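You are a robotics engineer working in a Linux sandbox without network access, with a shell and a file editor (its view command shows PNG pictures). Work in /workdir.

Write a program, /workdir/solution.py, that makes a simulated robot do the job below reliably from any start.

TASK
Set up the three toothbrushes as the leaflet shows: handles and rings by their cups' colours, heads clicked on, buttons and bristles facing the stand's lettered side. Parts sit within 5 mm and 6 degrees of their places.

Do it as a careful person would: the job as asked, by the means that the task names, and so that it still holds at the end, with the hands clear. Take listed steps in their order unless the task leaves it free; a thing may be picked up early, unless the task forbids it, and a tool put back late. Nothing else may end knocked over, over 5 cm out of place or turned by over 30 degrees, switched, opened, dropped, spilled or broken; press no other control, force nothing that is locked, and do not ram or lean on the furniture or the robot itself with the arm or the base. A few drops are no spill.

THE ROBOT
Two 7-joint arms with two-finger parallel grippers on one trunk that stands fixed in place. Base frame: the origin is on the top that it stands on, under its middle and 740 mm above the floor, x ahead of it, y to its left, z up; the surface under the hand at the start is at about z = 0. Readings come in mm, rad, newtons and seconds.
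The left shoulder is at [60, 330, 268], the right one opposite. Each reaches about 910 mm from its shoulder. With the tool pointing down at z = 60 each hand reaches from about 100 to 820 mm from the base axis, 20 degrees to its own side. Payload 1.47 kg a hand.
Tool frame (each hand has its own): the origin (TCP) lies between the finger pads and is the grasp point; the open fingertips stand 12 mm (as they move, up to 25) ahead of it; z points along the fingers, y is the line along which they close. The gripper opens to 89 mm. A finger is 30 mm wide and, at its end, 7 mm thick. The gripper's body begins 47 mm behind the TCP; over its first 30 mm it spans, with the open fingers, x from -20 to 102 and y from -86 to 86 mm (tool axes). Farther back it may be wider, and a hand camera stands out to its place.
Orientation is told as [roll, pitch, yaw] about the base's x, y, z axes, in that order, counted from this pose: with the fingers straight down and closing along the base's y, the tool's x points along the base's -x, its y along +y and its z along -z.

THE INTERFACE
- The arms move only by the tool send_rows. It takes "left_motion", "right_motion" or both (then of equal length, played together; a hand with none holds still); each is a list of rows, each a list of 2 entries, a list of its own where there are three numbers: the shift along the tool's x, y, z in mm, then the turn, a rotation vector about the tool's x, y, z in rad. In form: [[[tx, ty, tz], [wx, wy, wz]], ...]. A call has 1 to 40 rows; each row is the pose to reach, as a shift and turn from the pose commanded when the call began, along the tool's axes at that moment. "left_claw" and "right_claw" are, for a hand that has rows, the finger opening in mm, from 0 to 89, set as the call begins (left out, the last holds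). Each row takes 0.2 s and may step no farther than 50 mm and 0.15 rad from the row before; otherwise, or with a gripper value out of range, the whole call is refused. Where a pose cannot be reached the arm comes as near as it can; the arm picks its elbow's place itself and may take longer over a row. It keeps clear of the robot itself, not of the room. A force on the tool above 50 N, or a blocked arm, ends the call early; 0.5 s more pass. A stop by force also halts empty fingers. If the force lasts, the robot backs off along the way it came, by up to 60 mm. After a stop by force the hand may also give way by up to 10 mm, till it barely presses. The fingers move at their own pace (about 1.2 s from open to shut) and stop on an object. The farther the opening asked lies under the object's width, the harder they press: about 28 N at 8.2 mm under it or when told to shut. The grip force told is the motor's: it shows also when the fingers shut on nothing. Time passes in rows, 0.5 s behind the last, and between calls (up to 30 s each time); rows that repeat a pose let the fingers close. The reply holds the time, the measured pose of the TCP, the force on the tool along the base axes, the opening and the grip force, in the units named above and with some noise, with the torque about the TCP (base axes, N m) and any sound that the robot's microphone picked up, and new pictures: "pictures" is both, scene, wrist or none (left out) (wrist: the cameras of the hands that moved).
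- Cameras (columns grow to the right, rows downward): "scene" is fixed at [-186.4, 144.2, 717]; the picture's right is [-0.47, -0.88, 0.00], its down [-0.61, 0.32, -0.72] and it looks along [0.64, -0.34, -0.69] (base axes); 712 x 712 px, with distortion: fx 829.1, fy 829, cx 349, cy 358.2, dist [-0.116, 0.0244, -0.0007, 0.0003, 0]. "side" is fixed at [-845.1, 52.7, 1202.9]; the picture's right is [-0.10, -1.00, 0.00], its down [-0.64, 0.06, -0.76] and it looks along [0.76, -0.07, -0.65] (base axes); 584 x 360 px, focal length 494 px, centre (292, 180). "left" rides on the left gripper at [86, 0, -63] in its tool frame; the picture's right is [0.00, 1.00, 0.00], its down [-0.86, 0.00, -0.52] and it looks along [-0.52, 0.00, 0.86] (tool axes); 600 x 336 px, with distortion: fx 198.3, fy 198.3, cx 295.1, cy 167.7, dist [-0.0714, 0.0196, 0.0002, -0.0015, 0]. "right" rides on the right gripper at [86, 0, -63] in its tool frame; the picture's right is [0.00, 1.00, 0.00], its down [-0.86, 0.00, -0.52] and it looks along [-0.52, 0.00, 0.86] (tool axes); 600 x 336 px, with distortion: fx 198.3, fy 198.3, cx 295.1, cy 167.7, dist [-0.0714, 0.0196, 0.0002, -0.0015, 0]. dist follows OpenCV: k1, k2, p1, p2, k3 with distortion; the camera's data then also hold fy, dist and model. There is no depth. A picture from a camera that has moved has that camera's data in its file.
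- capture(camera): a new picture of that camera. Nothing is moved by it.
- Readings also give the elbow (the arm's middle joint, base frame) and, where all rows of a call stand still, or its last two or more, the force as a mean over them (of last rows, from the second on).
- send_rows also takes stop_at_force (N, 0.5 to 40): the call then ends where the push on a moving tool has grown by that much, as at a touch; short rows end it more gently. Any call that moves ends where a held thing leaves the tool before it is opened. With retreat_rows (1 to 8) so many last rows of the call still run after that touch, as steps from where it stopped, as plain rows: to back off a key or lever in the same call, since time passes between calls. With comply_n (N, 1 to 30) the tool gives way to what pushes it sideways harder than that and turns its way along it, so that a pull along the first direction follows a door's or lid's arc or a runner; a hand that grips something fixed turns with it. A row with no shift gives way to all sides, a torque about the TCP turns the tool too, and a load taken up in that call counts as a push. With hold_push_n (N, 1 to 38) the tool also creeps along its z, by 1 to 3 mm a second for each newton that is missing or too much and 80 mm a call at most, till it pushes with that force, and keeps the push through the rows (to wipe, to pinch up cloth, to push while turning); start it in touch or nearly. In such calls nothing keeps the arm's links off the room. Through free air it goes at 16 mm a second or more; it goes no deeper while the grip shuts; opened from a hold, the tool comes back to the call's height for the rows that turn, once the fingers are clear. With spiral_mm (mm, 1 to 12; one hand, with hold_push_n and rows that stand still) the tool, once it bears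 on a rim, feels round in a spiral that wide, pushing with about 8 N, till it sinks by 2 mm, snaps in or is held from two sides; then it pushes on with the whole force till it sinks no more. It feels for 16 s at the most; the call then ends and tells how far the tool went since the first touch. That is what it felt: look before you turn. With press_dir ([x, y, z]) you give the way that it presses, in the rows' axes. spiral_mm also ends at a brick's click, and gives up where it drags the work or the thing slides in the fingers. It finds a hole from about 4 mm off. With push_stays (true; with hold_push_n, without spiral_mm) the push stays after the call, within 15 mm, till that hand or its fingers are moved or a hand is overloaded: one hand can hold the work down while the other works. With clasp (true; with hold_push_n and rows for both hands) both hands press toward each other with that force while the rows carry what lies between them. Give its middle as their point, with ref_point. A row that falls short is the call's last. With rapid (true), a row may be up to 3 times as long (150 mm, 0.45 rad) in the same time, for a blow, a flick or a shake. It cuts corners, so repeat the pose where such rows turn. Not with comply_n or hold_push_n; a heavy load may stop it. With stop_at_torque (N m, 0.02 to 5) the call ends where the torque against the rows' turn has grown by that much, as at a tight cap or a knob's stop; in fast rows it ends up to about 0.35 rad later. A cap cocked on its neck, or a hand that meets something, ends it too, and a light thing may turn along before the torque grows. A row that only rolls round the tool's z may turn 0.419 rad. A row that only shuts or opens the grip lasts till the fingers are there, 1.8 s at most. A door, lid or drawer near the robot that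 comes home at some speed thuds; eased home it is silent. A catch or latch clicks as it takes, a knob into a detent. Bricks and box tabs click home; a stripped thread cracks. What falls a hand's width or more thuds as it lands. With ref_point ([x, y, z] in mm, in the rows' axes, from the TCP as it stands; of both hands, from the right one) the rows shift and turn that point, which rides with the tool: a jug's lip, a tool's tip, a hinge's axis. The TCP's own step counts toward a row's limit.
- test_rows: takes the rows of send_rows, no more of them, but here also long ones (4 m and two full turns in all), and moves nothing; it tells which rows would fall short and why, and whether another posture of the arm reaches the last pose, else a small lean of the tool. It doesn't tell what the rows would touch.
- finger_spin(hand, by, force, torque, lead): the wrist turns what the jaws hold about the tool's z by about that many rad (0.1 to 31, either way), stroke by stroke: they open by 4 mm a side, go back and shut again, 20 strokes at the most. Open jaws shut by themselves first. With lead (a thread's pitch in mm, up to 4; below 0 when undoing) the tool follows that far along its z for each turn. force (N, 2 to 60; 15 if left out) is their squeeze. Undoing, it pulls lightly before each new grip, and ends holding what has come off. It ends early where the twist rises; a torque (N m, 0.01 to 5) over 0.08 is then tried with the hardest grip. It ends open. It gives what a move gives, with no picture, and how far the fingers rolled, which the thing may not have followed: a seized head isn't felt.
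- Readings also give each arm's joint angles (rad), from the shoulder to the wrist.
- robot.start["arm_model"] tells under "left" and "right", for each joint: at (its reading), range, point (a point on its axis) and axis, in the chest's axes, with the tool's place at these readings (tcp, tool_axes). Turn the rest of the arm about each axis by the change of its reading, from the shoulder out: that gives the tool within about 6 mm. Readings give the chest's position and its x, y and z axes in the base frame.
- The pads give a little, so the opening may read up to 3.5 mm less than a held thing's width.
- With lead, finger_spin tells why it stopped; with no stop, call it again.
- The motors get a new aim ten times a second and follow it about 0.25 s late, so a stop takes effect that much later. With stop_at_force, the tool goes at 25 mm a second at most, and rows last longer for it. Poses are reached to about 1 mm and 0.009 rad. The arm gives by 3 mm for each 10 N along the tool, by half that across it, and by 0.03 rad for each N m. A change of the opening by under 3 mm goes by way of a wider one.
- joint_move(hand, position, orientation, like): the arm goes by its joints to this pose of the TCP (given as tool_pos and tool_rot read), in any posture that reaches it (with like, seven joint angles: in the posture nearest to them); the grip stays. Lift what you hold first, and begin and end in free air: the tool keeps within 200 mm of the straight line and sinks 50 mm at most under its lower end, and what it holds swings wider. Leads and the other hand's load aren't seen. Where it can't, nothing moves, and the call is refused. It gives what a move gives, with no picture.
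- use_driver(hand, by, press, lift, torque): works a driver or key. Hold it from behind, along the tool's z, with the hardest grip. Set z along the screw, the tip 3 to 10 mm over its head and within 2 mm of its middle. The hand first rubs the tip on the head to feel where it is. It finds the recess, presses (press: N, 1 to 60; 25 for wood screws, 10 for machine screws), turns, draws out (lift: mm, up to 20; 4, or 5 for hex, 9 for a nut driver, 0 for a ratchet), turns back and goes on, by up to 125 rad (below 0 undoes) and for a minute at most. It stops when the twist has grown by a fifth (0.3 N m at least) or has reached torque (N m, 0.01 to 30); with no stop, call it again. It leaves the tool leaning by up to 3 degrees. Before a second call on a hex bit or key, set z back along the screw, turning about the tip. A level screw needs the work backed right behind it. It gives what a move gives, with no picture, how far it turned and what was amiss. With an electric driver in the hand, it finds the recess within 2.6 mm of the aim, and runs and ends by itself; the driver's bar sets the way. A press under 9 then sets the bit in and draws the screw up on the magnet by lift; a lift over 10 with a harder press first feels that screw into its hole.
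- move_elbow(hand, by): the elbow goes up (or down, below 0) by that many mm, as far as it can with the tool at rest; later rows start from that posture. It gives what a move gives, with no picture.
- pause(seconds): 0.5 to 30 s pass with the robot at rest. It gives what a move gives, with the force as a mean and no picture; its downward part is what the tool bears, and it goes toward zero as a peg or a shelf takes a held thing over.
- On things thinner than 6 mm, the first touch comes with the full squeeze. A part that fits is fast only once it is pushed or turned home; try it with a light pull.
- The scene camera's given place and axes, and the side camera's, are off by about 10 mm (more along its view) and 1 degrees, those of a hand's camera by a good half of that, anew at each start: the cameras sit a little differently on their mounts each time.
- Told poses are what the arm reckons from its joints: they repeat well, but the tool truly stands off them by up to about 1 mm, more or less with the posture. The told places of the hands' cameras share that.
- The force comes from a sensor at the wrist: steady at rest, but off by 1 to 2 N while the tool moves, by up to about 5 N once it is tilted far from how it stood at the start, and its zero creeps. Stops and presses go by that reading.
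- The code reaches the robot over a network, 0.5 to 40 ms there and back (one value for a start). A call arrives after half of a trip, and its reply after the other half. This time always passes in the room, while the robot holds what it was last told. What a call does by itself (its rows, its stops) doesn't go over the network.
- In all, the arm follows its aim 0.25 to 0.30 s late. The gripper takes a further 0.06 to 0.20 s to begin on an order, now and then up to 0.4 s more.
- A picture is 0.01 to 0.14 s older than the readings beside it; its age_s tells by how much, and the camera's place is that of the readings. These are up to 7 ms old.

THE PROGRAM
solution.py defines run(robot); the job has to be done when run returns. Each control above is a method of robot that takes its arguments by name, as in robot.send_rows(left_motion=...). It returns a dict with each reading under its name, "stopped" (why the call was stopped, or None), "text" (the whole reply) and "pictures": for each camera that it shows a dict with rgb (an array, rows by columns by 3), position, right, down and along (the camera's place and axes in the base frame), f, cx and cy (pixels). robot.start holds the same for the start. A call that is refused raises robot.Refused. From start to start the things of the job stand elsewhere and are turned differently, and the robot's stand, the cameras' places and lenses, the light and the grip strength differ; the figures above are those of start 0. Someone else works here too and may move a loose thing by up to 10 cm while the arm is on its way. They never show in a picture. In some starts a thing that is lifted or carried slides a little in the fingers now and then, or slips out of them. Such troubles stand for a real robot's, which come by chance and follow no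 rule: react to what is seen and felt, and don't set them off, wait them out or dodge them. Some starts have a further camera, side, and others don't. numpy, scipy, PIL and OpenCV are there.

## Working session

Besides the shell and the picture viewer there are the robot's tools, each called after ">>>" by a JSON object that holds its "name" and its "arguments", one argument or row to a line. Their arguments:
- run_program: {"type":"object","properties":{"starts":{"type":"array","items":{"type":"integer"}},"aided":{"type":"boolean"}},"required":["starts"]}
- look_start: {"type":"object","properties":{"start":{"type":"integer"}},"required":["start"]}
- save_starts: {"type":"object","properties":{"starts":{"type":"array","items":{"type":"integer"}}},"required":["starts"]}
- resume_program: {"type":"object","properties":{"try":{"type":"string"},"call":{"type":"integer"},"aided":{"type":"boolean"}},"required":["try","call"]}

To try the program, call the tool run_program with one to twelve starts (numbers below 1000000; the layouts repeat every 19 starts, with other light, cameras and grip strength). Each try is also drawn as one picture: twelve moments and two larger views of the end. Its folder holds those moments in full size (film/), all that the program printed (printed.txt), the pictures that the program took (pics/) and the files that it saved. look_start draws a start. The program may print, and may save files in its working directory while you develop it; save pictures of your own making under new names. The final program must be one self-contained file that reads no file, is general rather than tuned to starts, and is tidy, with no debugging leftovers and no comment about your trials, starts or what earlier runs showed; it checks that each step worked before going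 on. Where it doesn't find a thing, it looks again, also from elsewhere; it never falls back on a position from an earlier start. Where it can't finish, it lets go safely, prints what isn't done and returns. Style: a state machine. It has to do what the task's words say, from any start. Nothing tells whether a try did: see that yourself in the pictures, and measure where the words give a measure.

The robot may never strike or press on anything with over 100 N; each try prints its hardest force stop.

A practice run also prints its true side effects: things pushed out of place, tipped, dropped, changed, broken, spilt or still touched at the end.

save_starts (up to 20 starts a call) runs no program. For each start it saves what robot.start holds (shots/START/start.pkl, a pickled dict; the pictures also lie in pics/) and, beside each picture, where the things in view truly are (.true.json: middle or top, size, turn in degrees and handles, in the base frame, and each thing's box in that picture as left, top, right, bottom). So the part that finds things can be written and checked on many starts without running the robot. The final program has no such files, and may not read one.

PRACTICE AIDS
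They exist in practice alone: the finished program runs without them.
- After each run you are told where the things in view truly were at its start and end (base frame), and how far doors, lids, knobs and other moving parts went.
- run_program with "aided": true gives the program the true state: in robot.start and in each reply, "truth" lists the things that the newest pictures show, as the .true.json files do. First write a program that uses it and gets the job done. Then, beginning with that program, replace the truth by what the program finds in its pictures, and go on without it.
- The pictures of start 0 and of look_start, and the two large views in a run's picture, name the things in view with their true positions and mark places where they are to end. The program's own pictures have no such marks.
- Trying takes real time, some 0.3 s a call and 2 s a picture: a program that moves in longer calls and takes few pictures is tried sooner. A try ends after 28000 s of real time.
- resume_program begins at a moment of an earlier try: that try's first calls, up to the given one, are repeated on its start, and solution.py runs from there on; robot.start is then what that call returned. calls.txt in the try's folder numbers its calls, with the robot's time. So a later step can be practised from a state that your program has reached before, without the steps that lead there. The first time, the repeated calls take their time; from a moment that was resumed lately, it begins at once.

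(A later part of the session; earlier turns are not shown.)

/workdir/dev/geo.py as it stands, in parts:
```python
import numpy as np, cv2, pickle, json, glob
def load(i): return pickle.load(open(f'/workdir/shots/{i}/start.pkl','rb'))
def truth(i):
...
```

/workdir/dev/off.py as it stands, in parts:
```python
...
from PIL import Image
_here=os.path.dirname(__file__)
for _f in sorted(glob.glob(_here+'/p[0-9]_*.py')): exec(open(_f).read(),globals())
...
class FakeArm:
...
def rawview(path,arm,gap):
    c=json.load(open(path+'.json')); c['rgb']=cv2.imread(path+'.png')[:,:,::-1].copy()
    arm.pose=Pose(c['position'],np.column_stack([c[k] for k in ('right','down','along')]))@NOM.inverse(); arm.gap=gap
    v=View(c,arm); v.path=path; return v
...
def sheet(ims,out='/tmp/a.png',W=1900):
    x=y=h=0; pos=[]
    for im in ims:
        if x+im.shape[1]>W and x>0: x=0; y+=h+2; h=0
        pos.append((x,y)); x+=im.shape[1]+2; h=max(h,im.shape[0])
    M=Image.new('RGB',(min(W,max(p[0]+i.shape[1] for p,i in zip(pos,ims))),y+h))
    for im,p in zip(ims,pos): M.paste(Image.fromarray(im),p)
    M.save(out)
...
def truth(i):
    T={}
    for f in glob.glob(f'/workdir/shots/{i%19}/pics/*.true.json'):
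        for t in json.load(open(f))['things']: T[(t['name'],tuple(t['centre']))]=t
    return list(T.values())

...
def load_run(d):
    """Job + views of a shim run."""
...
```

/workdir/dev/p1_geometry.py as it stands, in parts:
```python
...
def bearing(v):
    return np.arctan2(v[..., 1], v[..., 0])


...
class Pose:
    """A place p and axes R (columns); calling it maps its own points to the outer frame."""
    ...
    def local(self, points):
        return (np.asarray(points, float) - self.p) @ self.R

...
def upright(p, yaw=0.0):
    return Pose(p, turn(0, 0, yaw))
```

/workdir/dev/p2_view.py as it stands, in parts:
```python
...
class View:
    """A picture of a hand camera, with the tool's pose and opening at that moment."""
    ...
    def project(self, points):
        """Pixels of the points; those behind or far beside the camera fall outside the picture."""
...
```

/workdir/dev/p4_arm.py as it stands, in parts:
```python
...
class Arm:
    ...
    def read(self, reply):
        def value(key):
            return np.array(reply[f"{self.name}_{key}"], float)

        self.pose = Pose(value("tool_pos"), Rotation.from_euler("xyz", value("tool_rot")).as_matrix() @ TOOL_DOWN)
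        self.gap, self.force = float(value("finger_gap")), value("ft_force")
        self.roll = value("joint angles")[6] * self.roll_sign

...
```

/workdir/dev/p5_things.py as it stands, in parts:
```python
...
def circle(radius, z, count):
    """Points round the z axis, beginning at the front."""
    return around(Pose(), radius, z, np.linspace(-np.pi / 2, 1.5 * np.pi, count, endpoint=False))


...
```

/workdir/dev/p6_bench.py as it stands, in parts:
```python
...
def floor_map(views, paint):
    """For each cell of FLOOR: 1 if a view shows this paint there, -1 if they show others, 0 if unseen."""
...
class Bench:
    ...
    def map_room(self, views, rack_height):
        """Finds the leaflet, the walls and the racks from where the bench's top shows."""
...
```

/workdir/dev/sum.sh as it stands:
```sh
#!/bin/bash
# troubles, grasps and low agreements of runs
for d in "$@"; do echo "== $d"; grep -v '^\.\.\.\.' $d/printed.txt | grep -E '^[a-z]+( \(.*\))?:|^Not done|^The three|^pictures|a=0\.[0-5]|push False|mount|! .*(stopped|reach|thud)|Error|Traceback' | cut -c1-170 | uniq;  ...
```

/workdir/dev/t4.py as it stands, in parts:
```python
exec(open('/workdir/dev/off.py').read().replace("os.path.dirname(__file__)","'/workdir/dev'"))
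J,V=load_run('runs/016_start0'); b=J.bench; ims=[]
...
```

>>> {"name": "run_program", "arguments": {
  "starts": [1,2,4,5],
  "aided": true
}}

```text
start 1: the program ran to its end; ended at 264 s after 163 calls; force stops 0; side effects: none; picture: runs/017_start1/film.png
truly, at the start (base frame, mm): charging stand middle [407.0, -133.0, 17.0], turned -80.0 degrees; pink toothbrush handle middle [445.0, 165.0, 88.0], turned -60.0 degrees; pink ring middle [305.0, -241.0, 4.0], turned 166.0 degrees; yellow toothbrush handle middle [445.0, 95.0, 88.0], turned -115.0 degrees; yellow ring middle [361.0, 84.0, 4.0], turned 60.0 degrees; teal toothbrush handle middle [445.0, 235.0, 88.0], turned -80.0 degrees; teal ring middle [266.0, -74.0, 4.0], turned 54.0 degrees; brush head middle [443.0, -294.0, 52.0], turned -110.0 degrees; brush head middle [443.0, -355.0, 52.0], turned -75.0 degrees; brush head middle [444.0, -416.0, 52.0], turned -55.0 degrees; leaflet middle [619.0, -85.0, 133.0], turned -90.0 degrees
truly, at the end (base frame, mm): charging stand middle [407.0, -133.0, 17.0], turned -80.0 degrees; pink toothbrush handle middle [400.0, -56.0, 91.0], turned -81.0 degrees; pink ring middle [400.0, -56.0, 150.0], turned -165.0 degrees; yellow toothbrush handle middle [412.0, -132.0, 91.0], turned -79.0 degrees; yellow ring middle [412.0, -132.0, 150.0], turned 58.0 degrees; teal toothbrush handle middle [426.0, -207.0, 91.0], turned -83.0 degrees; teal ring middle [426.0, -206.0, 150.0], turned 82.0 degrees; brush head middle [443.0, -294.0, 52.0], turned -110.0 degrees; brush head middle [443.0, -355.0, 52.0], turned -75.0 degrees; brush head middle [444.0, -416.0, 52.0], turned -55.0 degrees; leaflet middle [619.0, -85.0, 133.0], turned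 -90.0 degrees
 it
[246s/285] recover head for the yellow handle
[249s/288] pick head for the yellow handle
pick (head for the yellow handle): no hand can get at it
[249s/289] recover head for the yellow handle
[253s/292] pick head for the yellow handle
pick (head for the yellow handle): no hand can get at it
[253s/294] recover head for the yellow handle
[257s/296] pick head for the yellow handle
pick (head for the yellow handle): no hand can get at it
[257s/298] recover head for the yellow handle
[260s/301] pick head for the yellow handle
pick (head for the yellow handle): no hand can get at it
[260s/303] recover head for the yellow handle
[264s/305] pick head for the yellow handle
pick (head for the yellow handle): no hand can get at it
[264s/307] finish head for the yellow handle
Not done: head for the yellow handle, head for the pink handle, head for the teal handle.
............................................................................................................................................................................................................................................................................................................................................................................................................................................................................................................................................................................................................................................................................................................................................................................................................................................................................................................................................................................................................................................................................................................................................................................................................................................................................................................................................................................................................................................................................................................................................................................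....................................................................................
pictures 34 troubles 6 done 6

start 2: the program ran to its end; ended at 258 s after 156 calls; force stops 0; side effects: none; picture: runs/017_start2/film.png
truly, at the start (base frame, mm): charging stand middle [375.0, -178.0, 17.0], turned 109.0 degrees; pink toothbrush handle middle [269.0, 78.0, 88.0], turned -15.0 degrees; pink ring middle [451.0, -356.0, 4.0], turned 159.0 degrees; yellow toothbrush handle middle [318.0, 28.0, 88.0], turned -70.0 degrees; yellow ring middle [202.0, -184.0, 4.0], turned -162.0 degrees; teal toothbrush handle middle [219.0, 127.0, 88.0], turned -35.0 degrees; teal ring middle [317.0, -313.0, 4.0], turned 131.0 degrees; brush head middle [592.0, -248.0, 52.0], turned -65.0 degrees; brush head middle [636.0, -291.0, 52.0], turned -30.0 degrees; brush head middle [678.0, -334.0, 52.0], turned -10.0 degrees; leaflet middle [622.0, -42.0, 133.0], turned -41.0 degrees
truly, at the end (base frame, mm): charging stand middle [375.0, -178.0, 17.0], turned 109.0 degrees; pink toothbrush handle middle [394.0, -253.0, 91.0], turned 108.0 degrees; pink ring middle [451.0, -356.0, 4.0], turned 159.0 degrees; yellow toothbrush handle middle [368.0, -180.0, 91.0], turned 110.0 degrees; yellow ring middle [368.0, -180.0, 150.0], turned 180.0 degrees; teal toothbrush handle middle [344.0, -109.0, 91.0], turned 110.0 degrees; teal ring middle [317.0, -313.0, 4.0], turned 131.0 degrees; brush head middle [592.0, -248.0, 52.0], turned -65.0 degrees; brush head middle [636.0, -291.0, 52.0], turned -30.0 degrees; brush head middle [678.0, -334.0, 52.0], turned -10.0 degrees
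e); the commanded pose is now the measured
pick (pink ring): stopped in row 3 (left hand): the arm was blocked (forearm on something outside); the commanded pose is now the measured one
[252s/282] recover pink ring
[254s/284] pick pink ring
      ! 256.6 stopped in row 3 (left hand): the arm was blocked (forearm on something outside); the commanded pose is now the measured
pick (pink ring): stopped in row 3 (left hand): the arm was blocked (forearm on something outside); the commanded pose is now the measured one
[257s/286] finish pink ring
      ! 257.7 stopped in row 3 (left hand): the arm was blocked; the commanded pose is now the measured one
finish: stopped in row 3 (left hand): the arm was blocked; the commanded pose is now the measured one
Not done: pink ring, teal ring, head for the yellow handle, head for the pink handle, head for the teal handle.
...........................................................................................................................................................................................................................................................................................................................................................................................................................................................................................................................................................................................................................................................................................................................................................................................................................................................................................................................................................................................................................................................................................................................................................................................................................................................................................................................................................................................................................................................................................................................................................................................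.....................................................................
pictures 31 troubles 6 done 4

start 4: the program ran to its end; ended at 47 s after 42 calls; force stops 6, the hardest at 124 N; side effects: none; picture: runs/017_start4/film.png
truly, at the start (base frame, mm): charging stand middle [424.0, 255.0, 17.0], turned -151.0 degrees; pink toothbrush handle middle [445.0, 465.0, 88.0], turned -60.0 degrees; pink ring middle [245.0, 181.0, 4.0], turned -178.0 degrees; yellow toothbrush handle middle [445.0, 395.0, 88.0], turned -115.0 degrees; yellow ring middle [294.0, 392.0, 4.0], turned -30.0 degrees; teal toothbrush handle middle [445.0, 535.0, 88.0], turned -80.0 degrees; teal ring middle [168.0, 267.0, 4.0], turned -50.0 degrees; brush head middle [443.0, 6.0, 52.0], turned -110.0 degrees; brush head middle [443.0, -55.0, 52.0], turned -75.0 degrees; brush head middle [444.0, -116.0, 52.0], turned -55.0 degrees; leaflet middle [655.0, 114.0, 133.0], turned -90.0 degrees
truly, at the end (base frame, mm): charging stand middle [424.0, 255.0, 17.0], turned -151.0 degrees; pink toothbrush handle middle [445.0, 465.0, 88.0], turned -60.0 degrees; pink ring middle [245.0, 181.0, 4.0], turned -178.0 degrees; yellow toothbrush handle middle [445.0, 395.0, 88.0], turned -115.0 degrees; yellow ring middle [294.0, 392.0, 4.0], turned -30.0 degrees; teal toothbrush handle middle [445.0, 535.0, 88.0], turned -80.0 degrees; teal ring middle [168.0, 267.0, 4.0], turned -50.0 degrees; brush head middle [443.0, 6.0, 52.0], turned -110.0 degrees; brush head middle [443.0, -55.0, 52.0], turned -75.0 degrees; brush head middle [444.0, -116.0, 52.0], turned -55.0 degrees
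39s/42] recover 
[41s/44] calibrate 
      ! 41.7 stopped in row 3 (right hand): the force on the tool passed its limit at 63 N (the readings are from after the stop); th
calibrate: stopped in row 3 (right hand): the force on the tool passed its limit at 63 N (the readings are from after the stop); the commanded pose is now the measured one
[42s/45] recover 
[44s/47] calibrate 
      ! 44.9 stopped in row 3 (right hand): the force on the tool passed its limit at 56 N (the readings are from after the stop); th
calibrate: stopped in row 3 (right hand): the force on the tool passed its limit at 56 N (the readings are from after the stop); the commanded pose is now the measured one
[45s/48] finish 
Not done: yellow handle, pink handle, teal handle, yellow ring, pink ring, teal ring, head for the yellow handle, head for the pink handle, head for the teal handle.
..........................................................................................................................................................................................................................................................................................................................................................................................................................................................................................................................................................................................................................................................................................................................................................................................................................................................................................................................................................................................................................................................................................................................................................................................................................................................................................................................................................................................................................................................................................................................................................................................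......................................................................
pictures 6 troubles 6 done 0

start 5: the program ran to its end; ended at 269 s after 237 calls; force stops 0; side effects: tb yellow is still touched; picture: runs/017_start5/film.png
truly, at the start (base frame, mm): charging stand middle [286.0, -102.0, 17.0], turned 17.0 degrees; pink toothbrush handle middle [127.0, 148.0, 88.0], turned -15.0 degrees; pink ring middle [206.0, -258.0, 4.0], turned -79.0 degrees; yellow toothbrush handle middle [177.0, 99.0, 88.0], turned -70.0 degrees; yellow ring middle [213.0, 35.0, 4.0], turned -40.0 degrees; teal toothbrush handle middle [78.0, 198.0, 88.0], turned -35.0 degrees; teal ring middle [130.0, -168.0, 4.0], turned 131.0 degrees; brush head middle [451.0, -178.0, 52.0], turned -65.0 degrees; brush head middle [494.0, -221.0, 52.0], turned -30.0 degrees; brush head middle [537.0, -263.0, 52.0], turned -10.0 degrees; leaflet middle [522.0, 35.0, 133.0], turned -38.0 degrees
truly, at the end (base frame, mm): charging stand middle [286.0, -102.0, 17.0], turned 17.0 degrees; pink toothbrush handle middle [127.0, 148.0, 88.0], turned -15.0 degrees; pink ring middle [206.0, -258.0, 4.0], turned -79.0 degrees; yellow toothbrush handle middle [116.0, -654.0, 285.0], turned -70.0 degrees; yellow ring middle [213.0, 35.0, 4.0], turned -40.0 degrees; teal toothbrush handle middle [78.0, 198.0, 88.0], turned -35.0 degrees; teal ring middle [130.0, -168.0, 4.0], turned 131.0 degrees; brush head middle [451.0, -178.0, 52.0], turned -65.0 degrees; brush head middle [494.0, -221.0, 52.0], turned -30.0 degrees; brush head middle [537.0, -263.0, 52.0], turned -10.0 degrees; leaflet middle [522.0, 35.0, 133.0], turned -38.0 degrees
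w handle GRIPPED+ a=0.88 d=[ 0.1  0.4 -0.2] err [-0.7 -1.7  3.8] yaw -2.6 tilt 0.7/2
    push False [-0.2  0.2  3.8] F [-0.2 -0.3  0.7] gap 23.2
    #42 yellow handle GRIPPED+ a=0.93 d=[-0.2  0.2  0. ] err [-1.3 -1.4  3. ] yaw -2.4 tilt 0.4/3
    push False [ 0.8 -0.2  3.8] F [ 0.1 -0.5  0.8] gap 23.2
    #43 yellow handle GRIPPED+ a=0.90 d=[-0.1  0.   0.2] err [-0.5 -1.4  3.9] yaw -3.0 tilt 0.4/3
    push False [-0.1  0.4  4. ] F [-0.3 -0.3  0.7] gap 23.2
    #44 yellow handle GRIPPED+ a=0.93 d=[ 0.   0.1 -0.1] err [-1.3 -0.9  3. ] yaw -3.0 tilt 0.4/3
    push False [-0.   0.2  3.6] F [-0.1 -0.6  0.6] gap 23.2
place (yellow handle): it doesn't go into its place
[262s/365] finish yellow handle
Not done: yellow handle, pink handle, teal handle, yellow ring, pink ring, teal ring, head for the yellow handle, head for the pink handle, head for the teal handle.
...........................................................................................................................................................................................................................................................................................................................................................................................................................................................................................................................................................................................................................................................................................................................................................................................................................................................................................................................................................................................................................................................................................................................................................................................................................................................................................................................................................................................................................................................................................................................................................................................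.....................................................................
pictures 45 troubles 6 done 0
```

```bash
cd /workdir; dev/sum.sh runs/017_start{1,2,4}; grep -v '^\.\.\.\.' runs/017_start5/printed.txt | cut -c1-130 | head -32
```

```text
== runs/017_start1
    mount left [-4.3  2.2 -7.3] [-0.3 -0.2 -0.2]
    mount right [1.5 3.2 4.4] [-0.5  0.2  0.1]
    #26 yellow ring GRIPPED a=0.57 d=[-0.3  0.1 -0.2] err [0.6 0.7 0.3] tilt 0.4/0
pick (head for the yellow handle): no hand can get at it
Not done: head for the yellow handle, head for the pink handle, head for the teal handle.
pictures 34 troubles 6 done 6
== runs/017_start2
    mount left [0.8 0.6 0.2] [0.5 0.6 0.4]
    mount right [ 12.    2.7 -14.5] [-0.3 -0.2 -0.2]
      ! 234.8 stopped in row 16 (left hand): the arm was blocked (forearm on something outside); the commanded pose is now the measure
pick (pink ring): stopped in row 16 (left hand): the arm was blocked (forearm on something outside); the commanded pose is now the measured one
      ! 239.1 stopped in row 3 (left hand): the arm was blocked (forearm on something outside); the commanded pose is now the measured
pick (pink ring): stopped in row 3 (left hand): the arm was blocked (forearm on something outside); the commanded pose is now the measured one
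      ! 243.5 stopped in row 3 (left hand): the arm was blocked (forearm on something outside); the commanded pose is now the measured
pick (pink ring): stopped in row 3 (left hand): the arm was blocked (forearm on something outside); the commanded pose is now the measured one
      ! 247.9 stopped in row 3 (left hand): the arm was blocked (forearm on something outside); the commanded pose is now the measured
pick (pink ring): stopped in row 3 (left hand): the arm was blocked (forearm on something outside); the commanded pose is now the measured one
      ! 252.2 stopped in row 3 (left hand): the arm was blocked (forearm on something outside); the commanded pose is now the measured
pick (pink ring): stopped in row 3 (left hand): the arm was blocked (forearm on something outside); the commanded pose is now the measured one
      ! 256.6 stopped in row 3 (left hand): the arm was blocked (forearm on something outside); the commanded pose is now the measured
pick (pink ring): stopped in row 3 (left hand): the arm was blocked (forearm on something outside); the commanded pose is now the measured one
      ! 257.7 stopped in row 3 (left hand): the arm was blocked; the commanded pose is now the measured one
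finish: stopped in row 3 (left hand): the arm was blocked; the commanded pose is now the measured one
Not done: pink ring, teal ring, head for the yellow handle, head for the pink handle, head for the teal handle.
pictures 31 troubles 6 done 4
== runs/017_start4
      ! 29.4 stopped in row 19 (right hand): the force on the tool passed its limit at 56 N (the readings are from after the stop); t
calibrate: stopped in row 19 (right hand): the force on the tool passed its limit at 56 N (the readings are from after the stop); the commanded pose is now the measured o
      ! 32.5 stopped in row 2 (right hand): the force on the tool passed its limit at 50 N (the readings are from after the stop); th
calibrate: stopped in row 2 (right hand): the force on the tool passed its limit at 50 N (the readings are from after the stop); the commanded pose is now the measured on
      ! 35.5 stopped in row 3 (right hand): the force on the tool passed its limit at 56 N (the readings are from after the stop); th
calibrate: stopped in row 3 (right hand): the force on the tool passed its limit at 56 N (the readings are from after the stop); the commanded pose is now the measured on
      ! 38.6 stopped in row 3 (right hand): the force on the tool passed its limit at 124 N (the readings are from after the stop); t
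calibrate: stopped in row 3 (right hand): the force on the tool passed its limit at 124 N (the readings are from after the stop); the commanded pose is now the measured o
      ! 41.7 stopped in row 3 (right hand): the force on the tool passed its limit at 63 N (the readings are from after the stop); th
calibrate: stopped in row 3 (right hand): the force on the tool passed its limit at 63 N (the readings are from after the stop); the commanded pose is now the measured on
      ! 44.9 stopped in row 3 (right hand): the force on the tool passed its limit at 56 N (the readings are from after the stop); th
calibrate: stopped in row 3 (right hand): the force on the tool passed its limit at 56 N (the readings are from after the stop); the commanded pose is now the measured on
Not done: yellow handle, pink handle, teal handle, yellow ring, pink ring, teal ring, head for the yellow handle, head for the pink handle, head for the teal handle.
pictures 6 troubles 6 done 0
[0s/0] survey 
[24s/30] calibrate 
    mount left [-1.8 -0.1 -5.8] [-0.6  0.5  0.3]
    mount right [-1.8  6.2 -3.5] [ 0.4 -0.2 -0.1]
    stand [ 285.3 -102.4    0. ] 17.0 ('pink', 'yellow', 'teal')
    parts [172, 94, 5] [138, 148, 5] [-70, 264, 14] [212, 35, 0] [206, -257, 0] [129, -169, 0] [448, -176, 12] [492, -222, 12] [53
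[69s/92] pick yellow handle
    hover right [-40.   0.] roll -1.9 unreachable 0
    #14 yellow handle STANDING a=0.94 d=[2.4 5.1 0. ] err [-2.   0.2  0. ] yaw 8.7 tilt 0.2/0
    #14 yellow handle STANDING+ a=0.91 d=[-0.4  0.5  0. ] err [-2.1  0.4  0.1] yaw 0.3 tilt 0.5/0
[92s/111] place yellow handle
    #15 yellow handle GRIPPED+ a=0.66 d=[-1.   0.7 -0.6] err [-1.7 -2.1  4.8] yaw 2.6 tilt 0.7/1
    push False [0.4 0.3 5.4] F [-0.1  0.   0.8] gap 23.2
    #16 yellow handle GRIPPED+ a=0.68 d=[-1.4 -1.6 -0.4] err [-1.9 -1.9  4.8] yaw -0.9 tilt 0.8/2
    push False [ 0.1 -0.3  5. ] F [-0.3  0.2  0.7] gap 23.2
    #17 yellow handle GRIPPED+ a=0.77 d=[-0.4  0.7 -0.4] err [-2.  -2.6  4.1] yaw -2.0 tilt 0.6/2
    push False [0.  0.2 4.9] F [-0.5  0.4  0.7] gap 23.2
    #18 yellow handle GRIPPED+ a=0.72 d=[ 0.2  0.8 -0.2] err [-1.5 -2.3  4.4] yaw -2.0 tilt 0.2/2
    push False [0.3 0.5 4.9] F [-0.2  0.3  0.7] gap 23.2
    #19 yellow handle GRIPPED+ a=0.72 d=[-0.   0.6 -0.1] err [-1.5 -1.3  4.3] yaw -1.5 tilt 0.1/3
    push False [-0.3  0.3  4.4] F [-0.2  0.2  0.4] gap 23.2
place (yellow handle): it doesn't go into its place
[134s/169] recover yellow handle
[134s/169] place yellow handle
    #20 yellow handle GRIPPED+ a=0.93 d=[ 0.5  1.9 -0.2] err [-0.7 -1.9  4.1] yaw -1.3 tilt 0.8/2
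    push False [0.5 0.1 4.4] F [-0.1  0.1  0.6] gap 23.2
    #21 yellow handle GRIPPED+ a=0.84 d=[-0.1  0.9 -0. ] err [-1.  -1.4  4. ] yaw -1.7 tilt 0.6/2
    push False [-0.   0.1  4.3] F [-0.2  0.2  0.7] gap 23.2
    #22 yellow handle GRIPPED+ a=0.93 d=[-0.6 -0.1 -0.2] err [-1.4 -1.2  3.7] yaw -2.1 tilt 0.7/3
    push False [ 0.1 -0.1  4.1] F [-0.2  0.3  0.3] gap 23.2
    #23 yellow handle GRIPPED+ a=0.90 d=[ 0.7 -0.2 -0. ] err [-1.2 -1.7  3.8] yaw -2.1 tilt 0.6/3
    push False [-0.2  0.4  4.2] F [-0.3  0.1  0.6] gap 23.2
```

View /workdir/runs/017_start4/film.png

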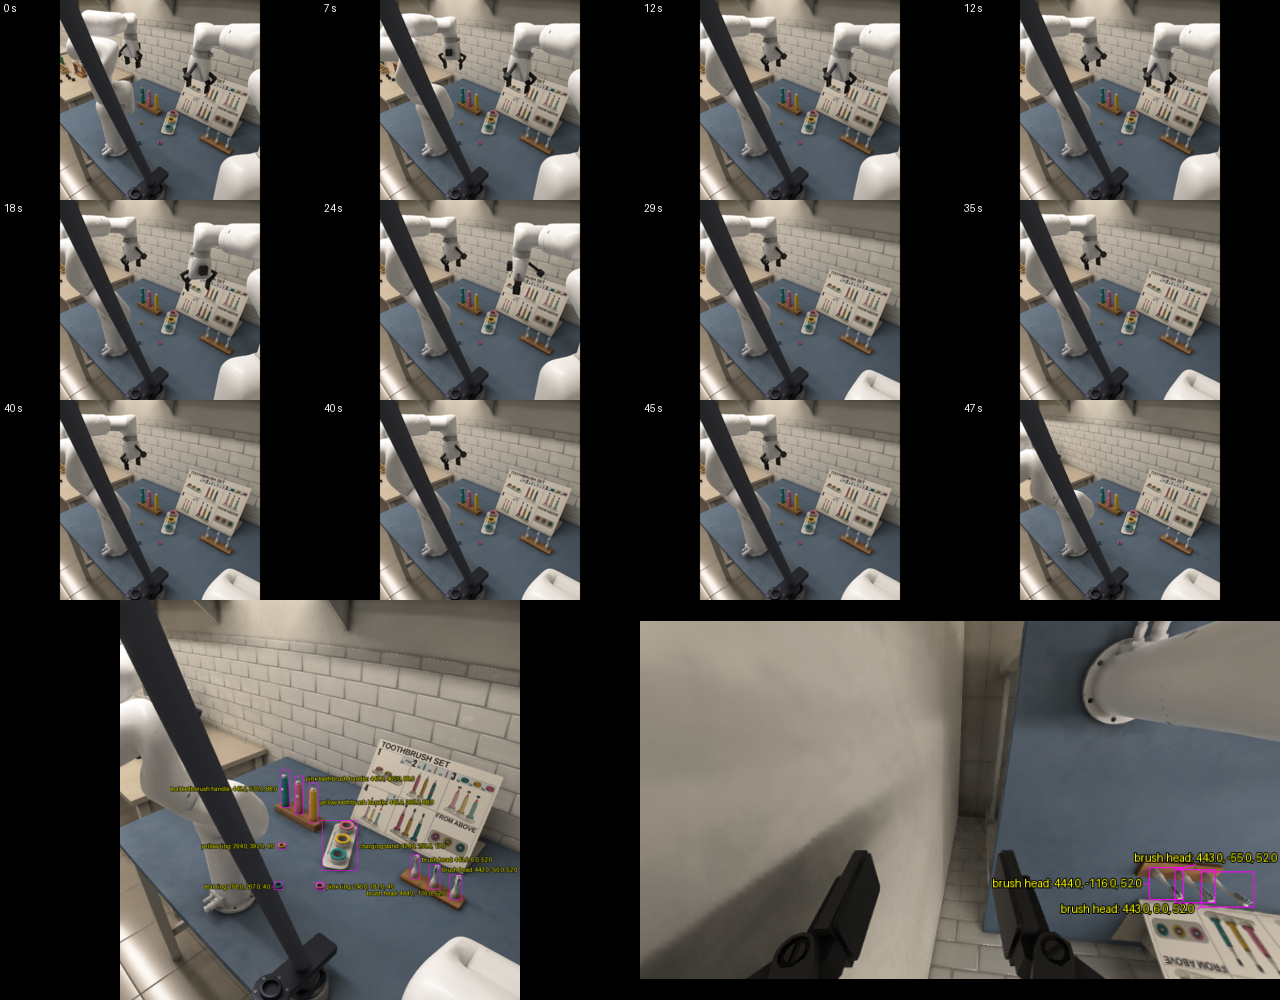

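View /workdir/runs/017_start2/film.png

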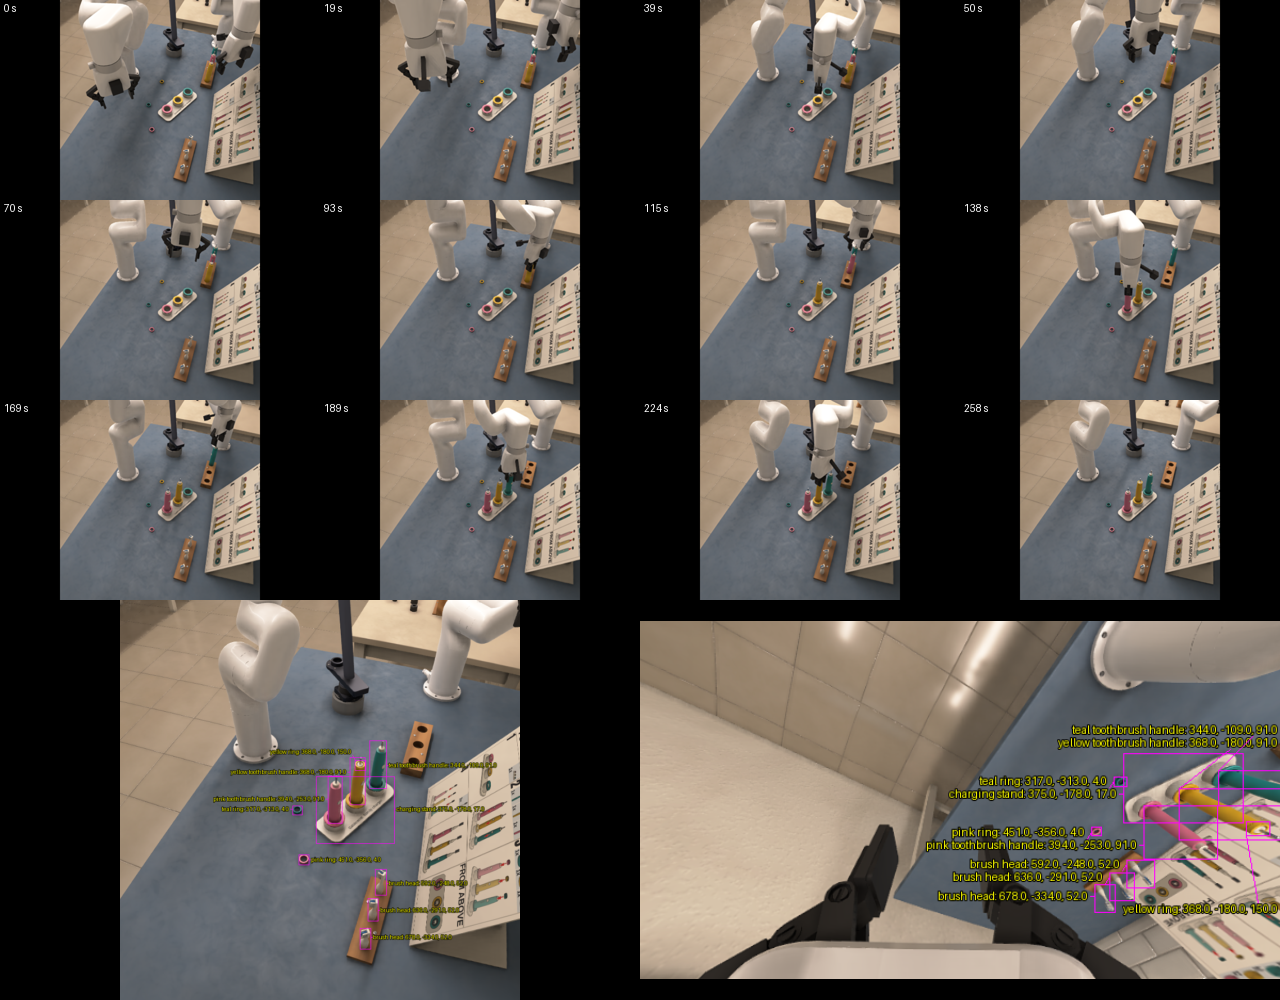

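```bash
cd /workdir; python3 - <<'EOF'
import pickle,numpy as np,glob,cv2
from PIL import Image
ims=[]
for i in range(19):
    S=pickle.load(open(f'shots/{i}/start.pkl','rb'))
    print(i,list(S['pictures']),np.round(S['pictures']['scene']['position']),np.round(S['left_tool_pos']),np.round(S['right_tool_pos']))
    if i in (4,5,2,16,1,8) :
        for k in ('scene','side'):
            if k in S['pictures']:
                im=S['pictures'][k]['rgb']; ims.append(cv2.resize(im,None,fx=500/im.shape[0],fy=500/im.shape[0]))
exec(open('/workdir/dev/off.py').read().replace("os.path.dirname(__file__)","'/workdir/dev'"))
sheet(ims,W=2000)
EOF
```

```text
0 ['scene', 'right', 'left', 'side'] [-186.  144.  717.] [463.   9. 316.] [ 470. -465.  271.]
1 ['scene', 'right', 'left', 'side'] [354. 867. 864.] [463.  10. 327.] [ 371. -328.  320.]
2 ['scene', 'right', 'left', 'side'] [ 857. -519.  756.] [463. -13. 255.] [ 428. -466.  256.]
3 ['scene', 'right', 'left', 'side'] [ 597. -561.  839.] [390.  38. 297.] [ 433. -429.  266.]
4 ['scene', 'right', 'left', 'side'] [-265. -278.  684.] [356. 505. 354.] [385.  73. 336.]
5 ['scene', 'right', 'left', 'side'] [-506.   46.  609.] [390. -33. 336.] [ 405. -496.  317.]
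6 ['scene', 'right', 'left', 'side'] [-953.  227. 1185.] [384. -76. 307.] [ 388. -437.  328.]
7 ['scene', 'right', 'left', 'side'] [-252.  128.  662.] [461. -35. 246.] [ 447. -459.  267.]
8 ['scene', 'right', 'left', 'side'] [ 12. 750. 841.] [384. 454. 348.] [463.   9. 346.]
9 ['scene', 'right', 'left', 'side'] [ 408. -952.  659.] [388. -54. 328.] [ 420. -453.  266.]
10 ['scene', 'right', 'left', 'side'] [ 443. -860.  645.] [463. -13. 325.] [ 427. -486.  323.]
11 ['scene', 'right', 'left', 'side'] [ 593. -935.  657.] [385. -70. 327.] [ 377. -472.  318.]
12 ['scene', 'right', 'left', 'side'] [ 551. -734.  846.] [462. -13. 262.] [ 367. -544.  319.]
13 ['scene', 'right', 'left', 'side'] [ 806. -426.  818.] [386. -63. 321.] [ 408. -493.  275.]
14 ['scene', 'right', 'left', 'side'] [624. 955. 941.] [435. 341. 289.] [385. -73. 300.]
15 ['scene', 'right', 'left', 'side'] [ -70. -113.  855.] [438. 469. 331.] [390.  39. 296.]
16 ['scene', 'right', 'left', 'side'] [ 570. -483.  639.] [416. 488. 254.] [388.  55. 301.]
17 ['scene', 'right', 'left', 'side'] [ 480. -944.  617.] [463.  -8. 271.] [ 415. -488.  291.]
18 ['scene', 'right', 'left', 'side'] [ 280. -799.  932.] [463.  11. 326.] [ 235. -690.  311.]
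```

View /tmp/a.png

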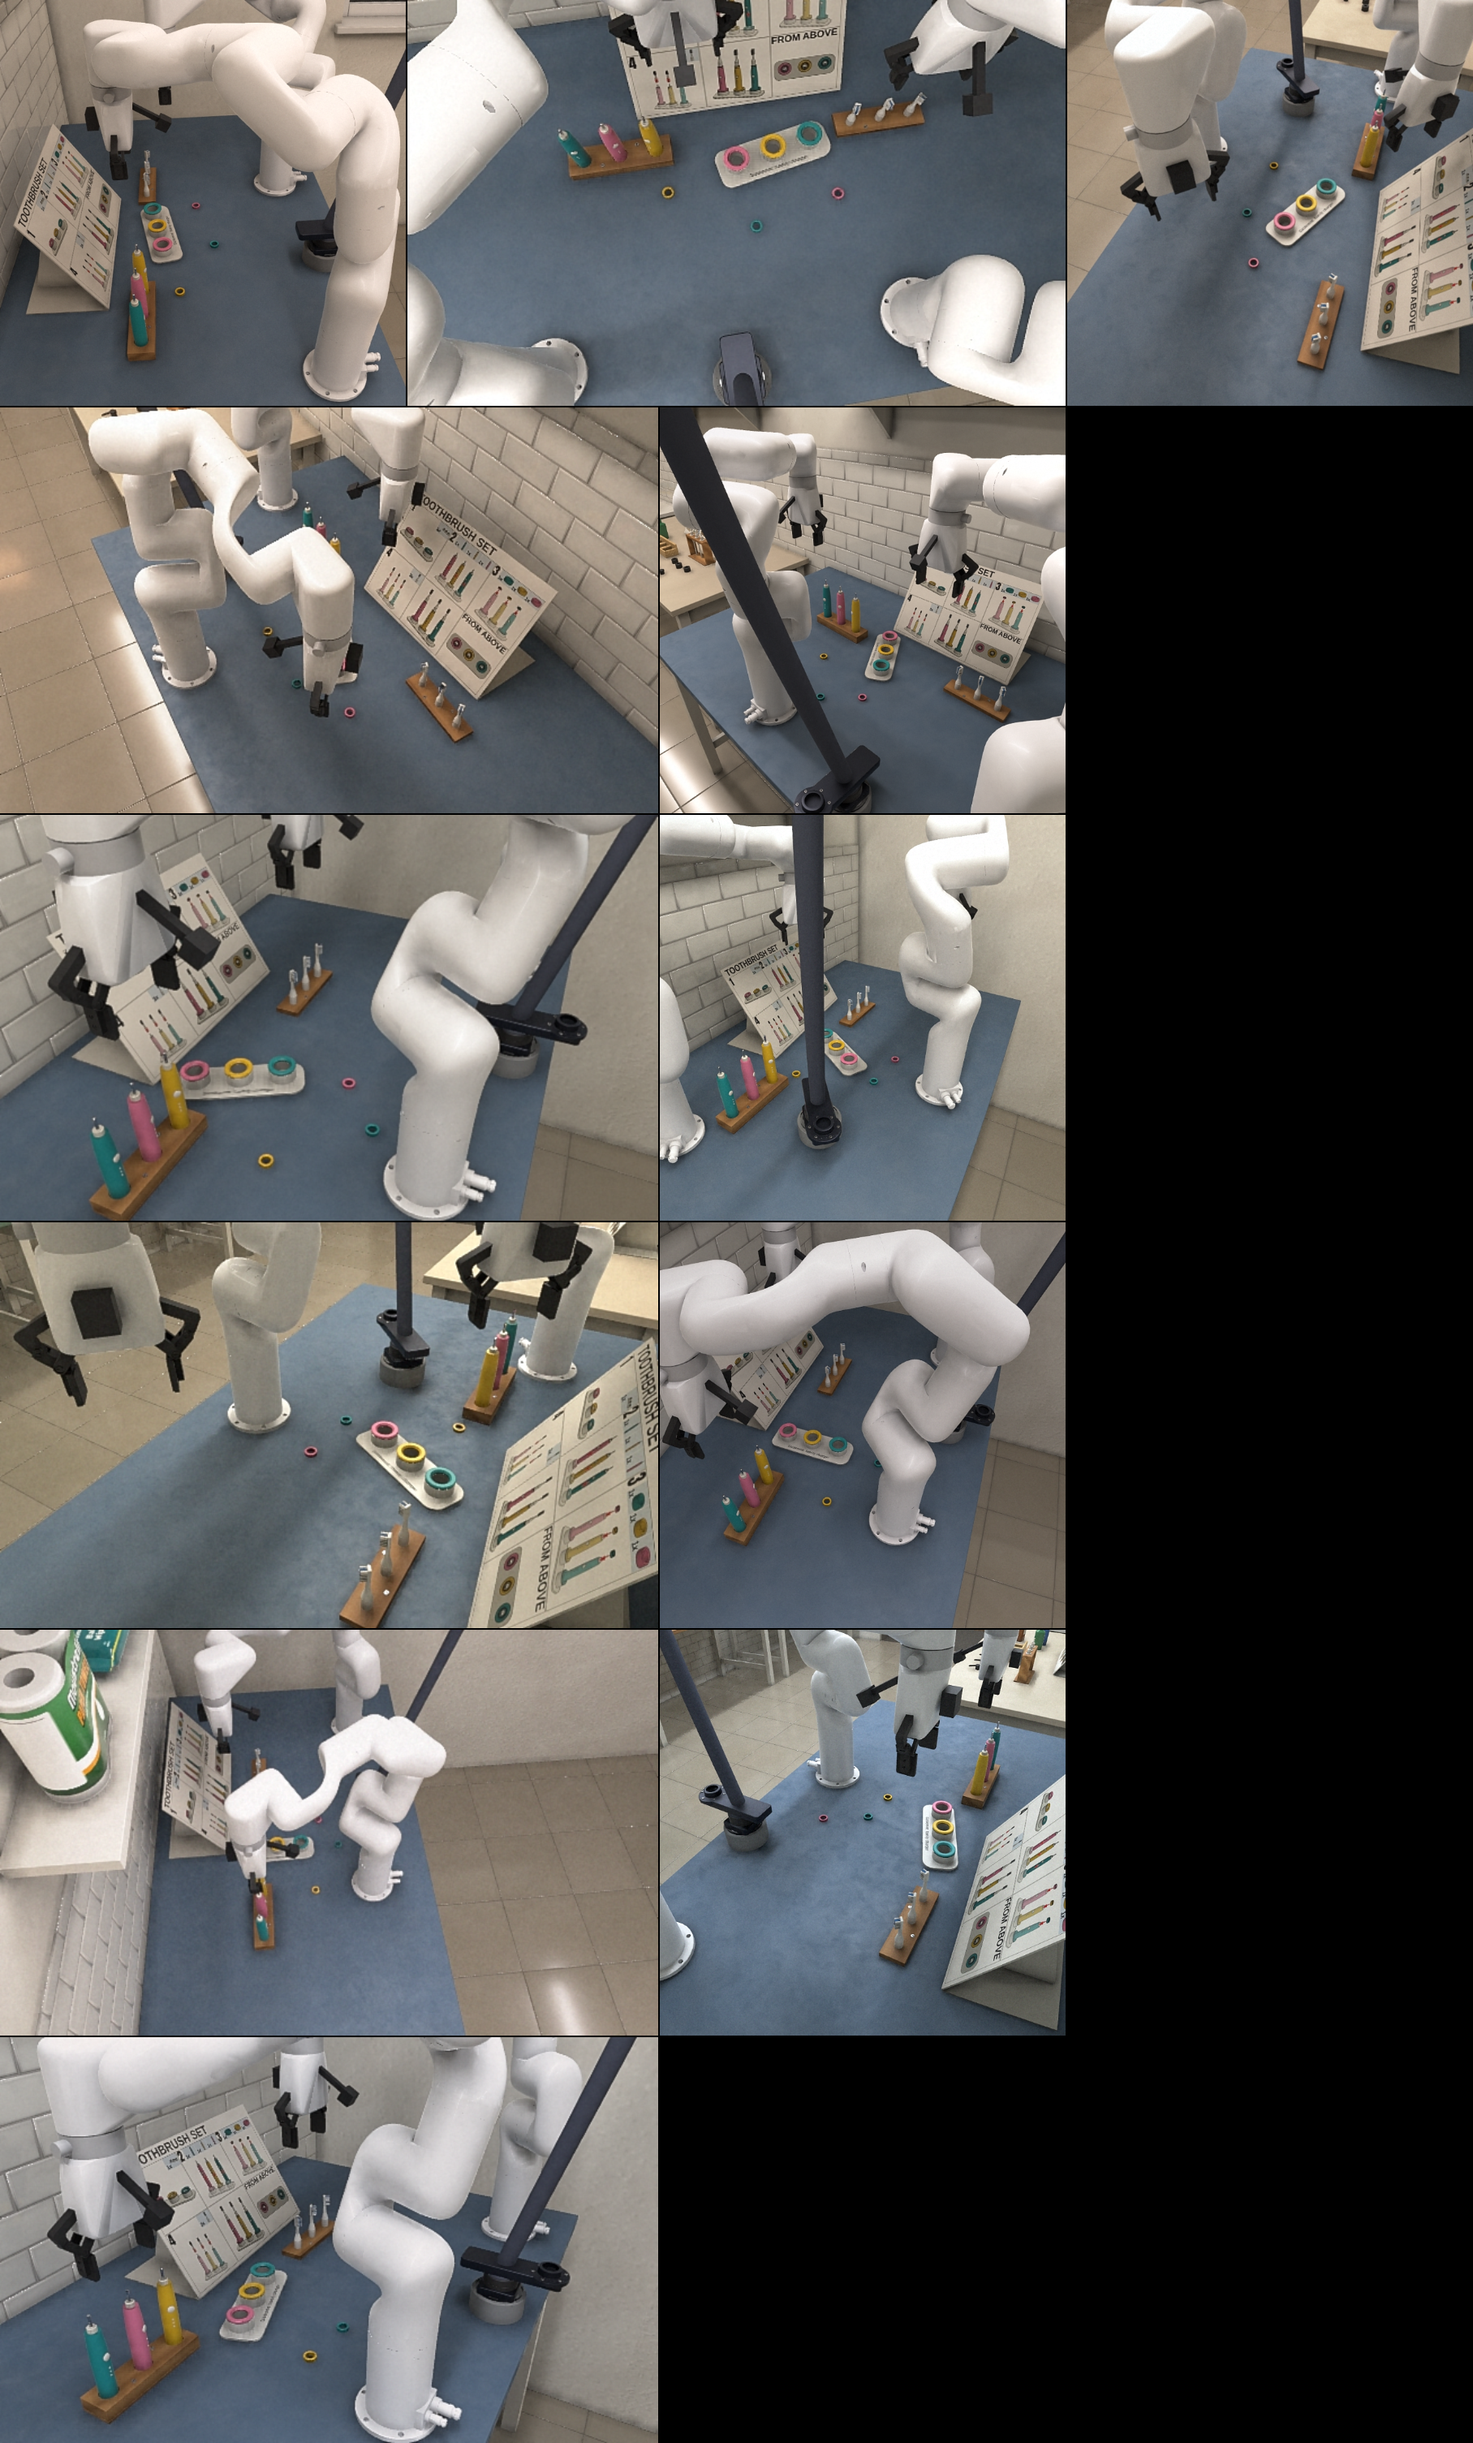

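```bash
cd /workdir; cat > dev/t5.py <<'EOF'
exec(open('/workdir/dev/off.py').read().replace("os.path.dirname(__file__)","'/workdir/dev'"))
# table frame: origin at the pink handle's place, x toward the back wall
def table(i):
    T={t['name']:np.array(t['centre'],float)*(1,1,0) for t in truth(i)}
    return upright(T['pink toothbrush handle'],bearing(T['teal toothbrush handle']-T['yellow toothbrush handle'])-np.pi/2)
for i in range(19):
    t=table(i); print(i,round(np.degrees(t.yaw)),t.local([[60,330,0],[60,-330,0]])[:,:2].round().tolist(),end=' | ')
ims=[]
for i,k in ((8,'side'),(4,'scene'),(5,'scene'),(6,'scene')):
    c=pickle.load(open(f'shots/{i}/start.pkl','rb'))['pictures'][k]; a=FakeArm(); a.pose=Pose(); a.gap=0; v=View(c,a); t=table(i)
    im=cv2.resize(c['rgb'],None,fx=1.3,fy=1.3).copy()
    def L(a,b,col):
        P=v.project(t(np.linspace(a,b,60)))*1.3
        for p in P: cv2.circle(im,tuple(np.clip(p,-1e4,1e4).astype(int)),1,col,-1)
    L((345,-1100,0),(345,400,0),(255,0,0)); L((345,-1100,690),(345,400,690),(255,0,0)); L((145,-1100,690),(145,400,690),(0,255,0)); L((345,-1100,500),(345,400,500),(255,255,0))
    L((345,-1100,0),(345,-1100,690),(255,0,255)); L((-500,-1000,0),(345,-1000,0),(0,255,255)); L((-500,250,0),(345,250,0),(0,255,255))
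    ims.append(im[:560])
J,V=load_run('runs/017_start4'); b=J.bench; b.map_room(V,190)
print([(np.degrees(bearing(-w.normals[0])).round(),-w.offsets[0].round()) for w in b.ends])
top=floor_map(V,'bench'); ims.append(np.dstack([np.uint8(120+120*top)]*3)[::-1,::-1].repeat(2,0).repeat(2,1))
sheet(ims,W=1900)
EOF
python3 dev/t5.py | sed 's/np.float..//g'
```

```text
0 45 [[30.0, 326.0], [-436.0, -141.0]] | 1 0 [[-385.0, 165.0], [-385.0, -495.0]] | 2 45 [[30.0, 326.0], [-436.0, -141.0]] | 3 0 [[-385.0, 165.0], [-385.0, -495.0]] | 4 0 [[-385.0, -135.0], [-385.0, -795.0]] | 5 45 [[81.0, 176.0], [-385.0, -291.0]] | 6 45 [[81.0, 226.0], [-386.0, -240.0]] | 7 45 [[30.0, 326.0], [-436.0, -141.0]] | 8 0 [[-335.0, -85.0], [-335.0, -745.0]] | 9 45 [[81.0, 326.0], [-385.0, -141.0]] | 10 45 [[81.0, 226.0], [-386.0, -240.0]] | 11 45 [[30.0, 326.0], [-436.0, -141.0]] | 12 45 [[81.0, 376.0], [-386.0, -91.0]] | 13 45 [[81.0, 326.0], [-385.0, -141.0]] | 14 0 [[-385.0, -35.0], [-385.0, -695.0]] | 15 0 [[-385.0, -135.0], [-385.0, -795.0]] | 16 0 [[-385.0, -135.0], [-385.0, -795.0]] | 17 45 [[81.0, 226.0], [-386.0, -240.0]] | 18 0 [[-385.0, 165.0], [-385.0, -495.0]] | [((90.0), (1059.0)), ((117.0), (805.0)), ((164.0), (275.0)), ((180.0), (275.0)), ((-3.0), (755.0)), ((-1.0), (776.0)), ((31.0), (1153.0))]
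```

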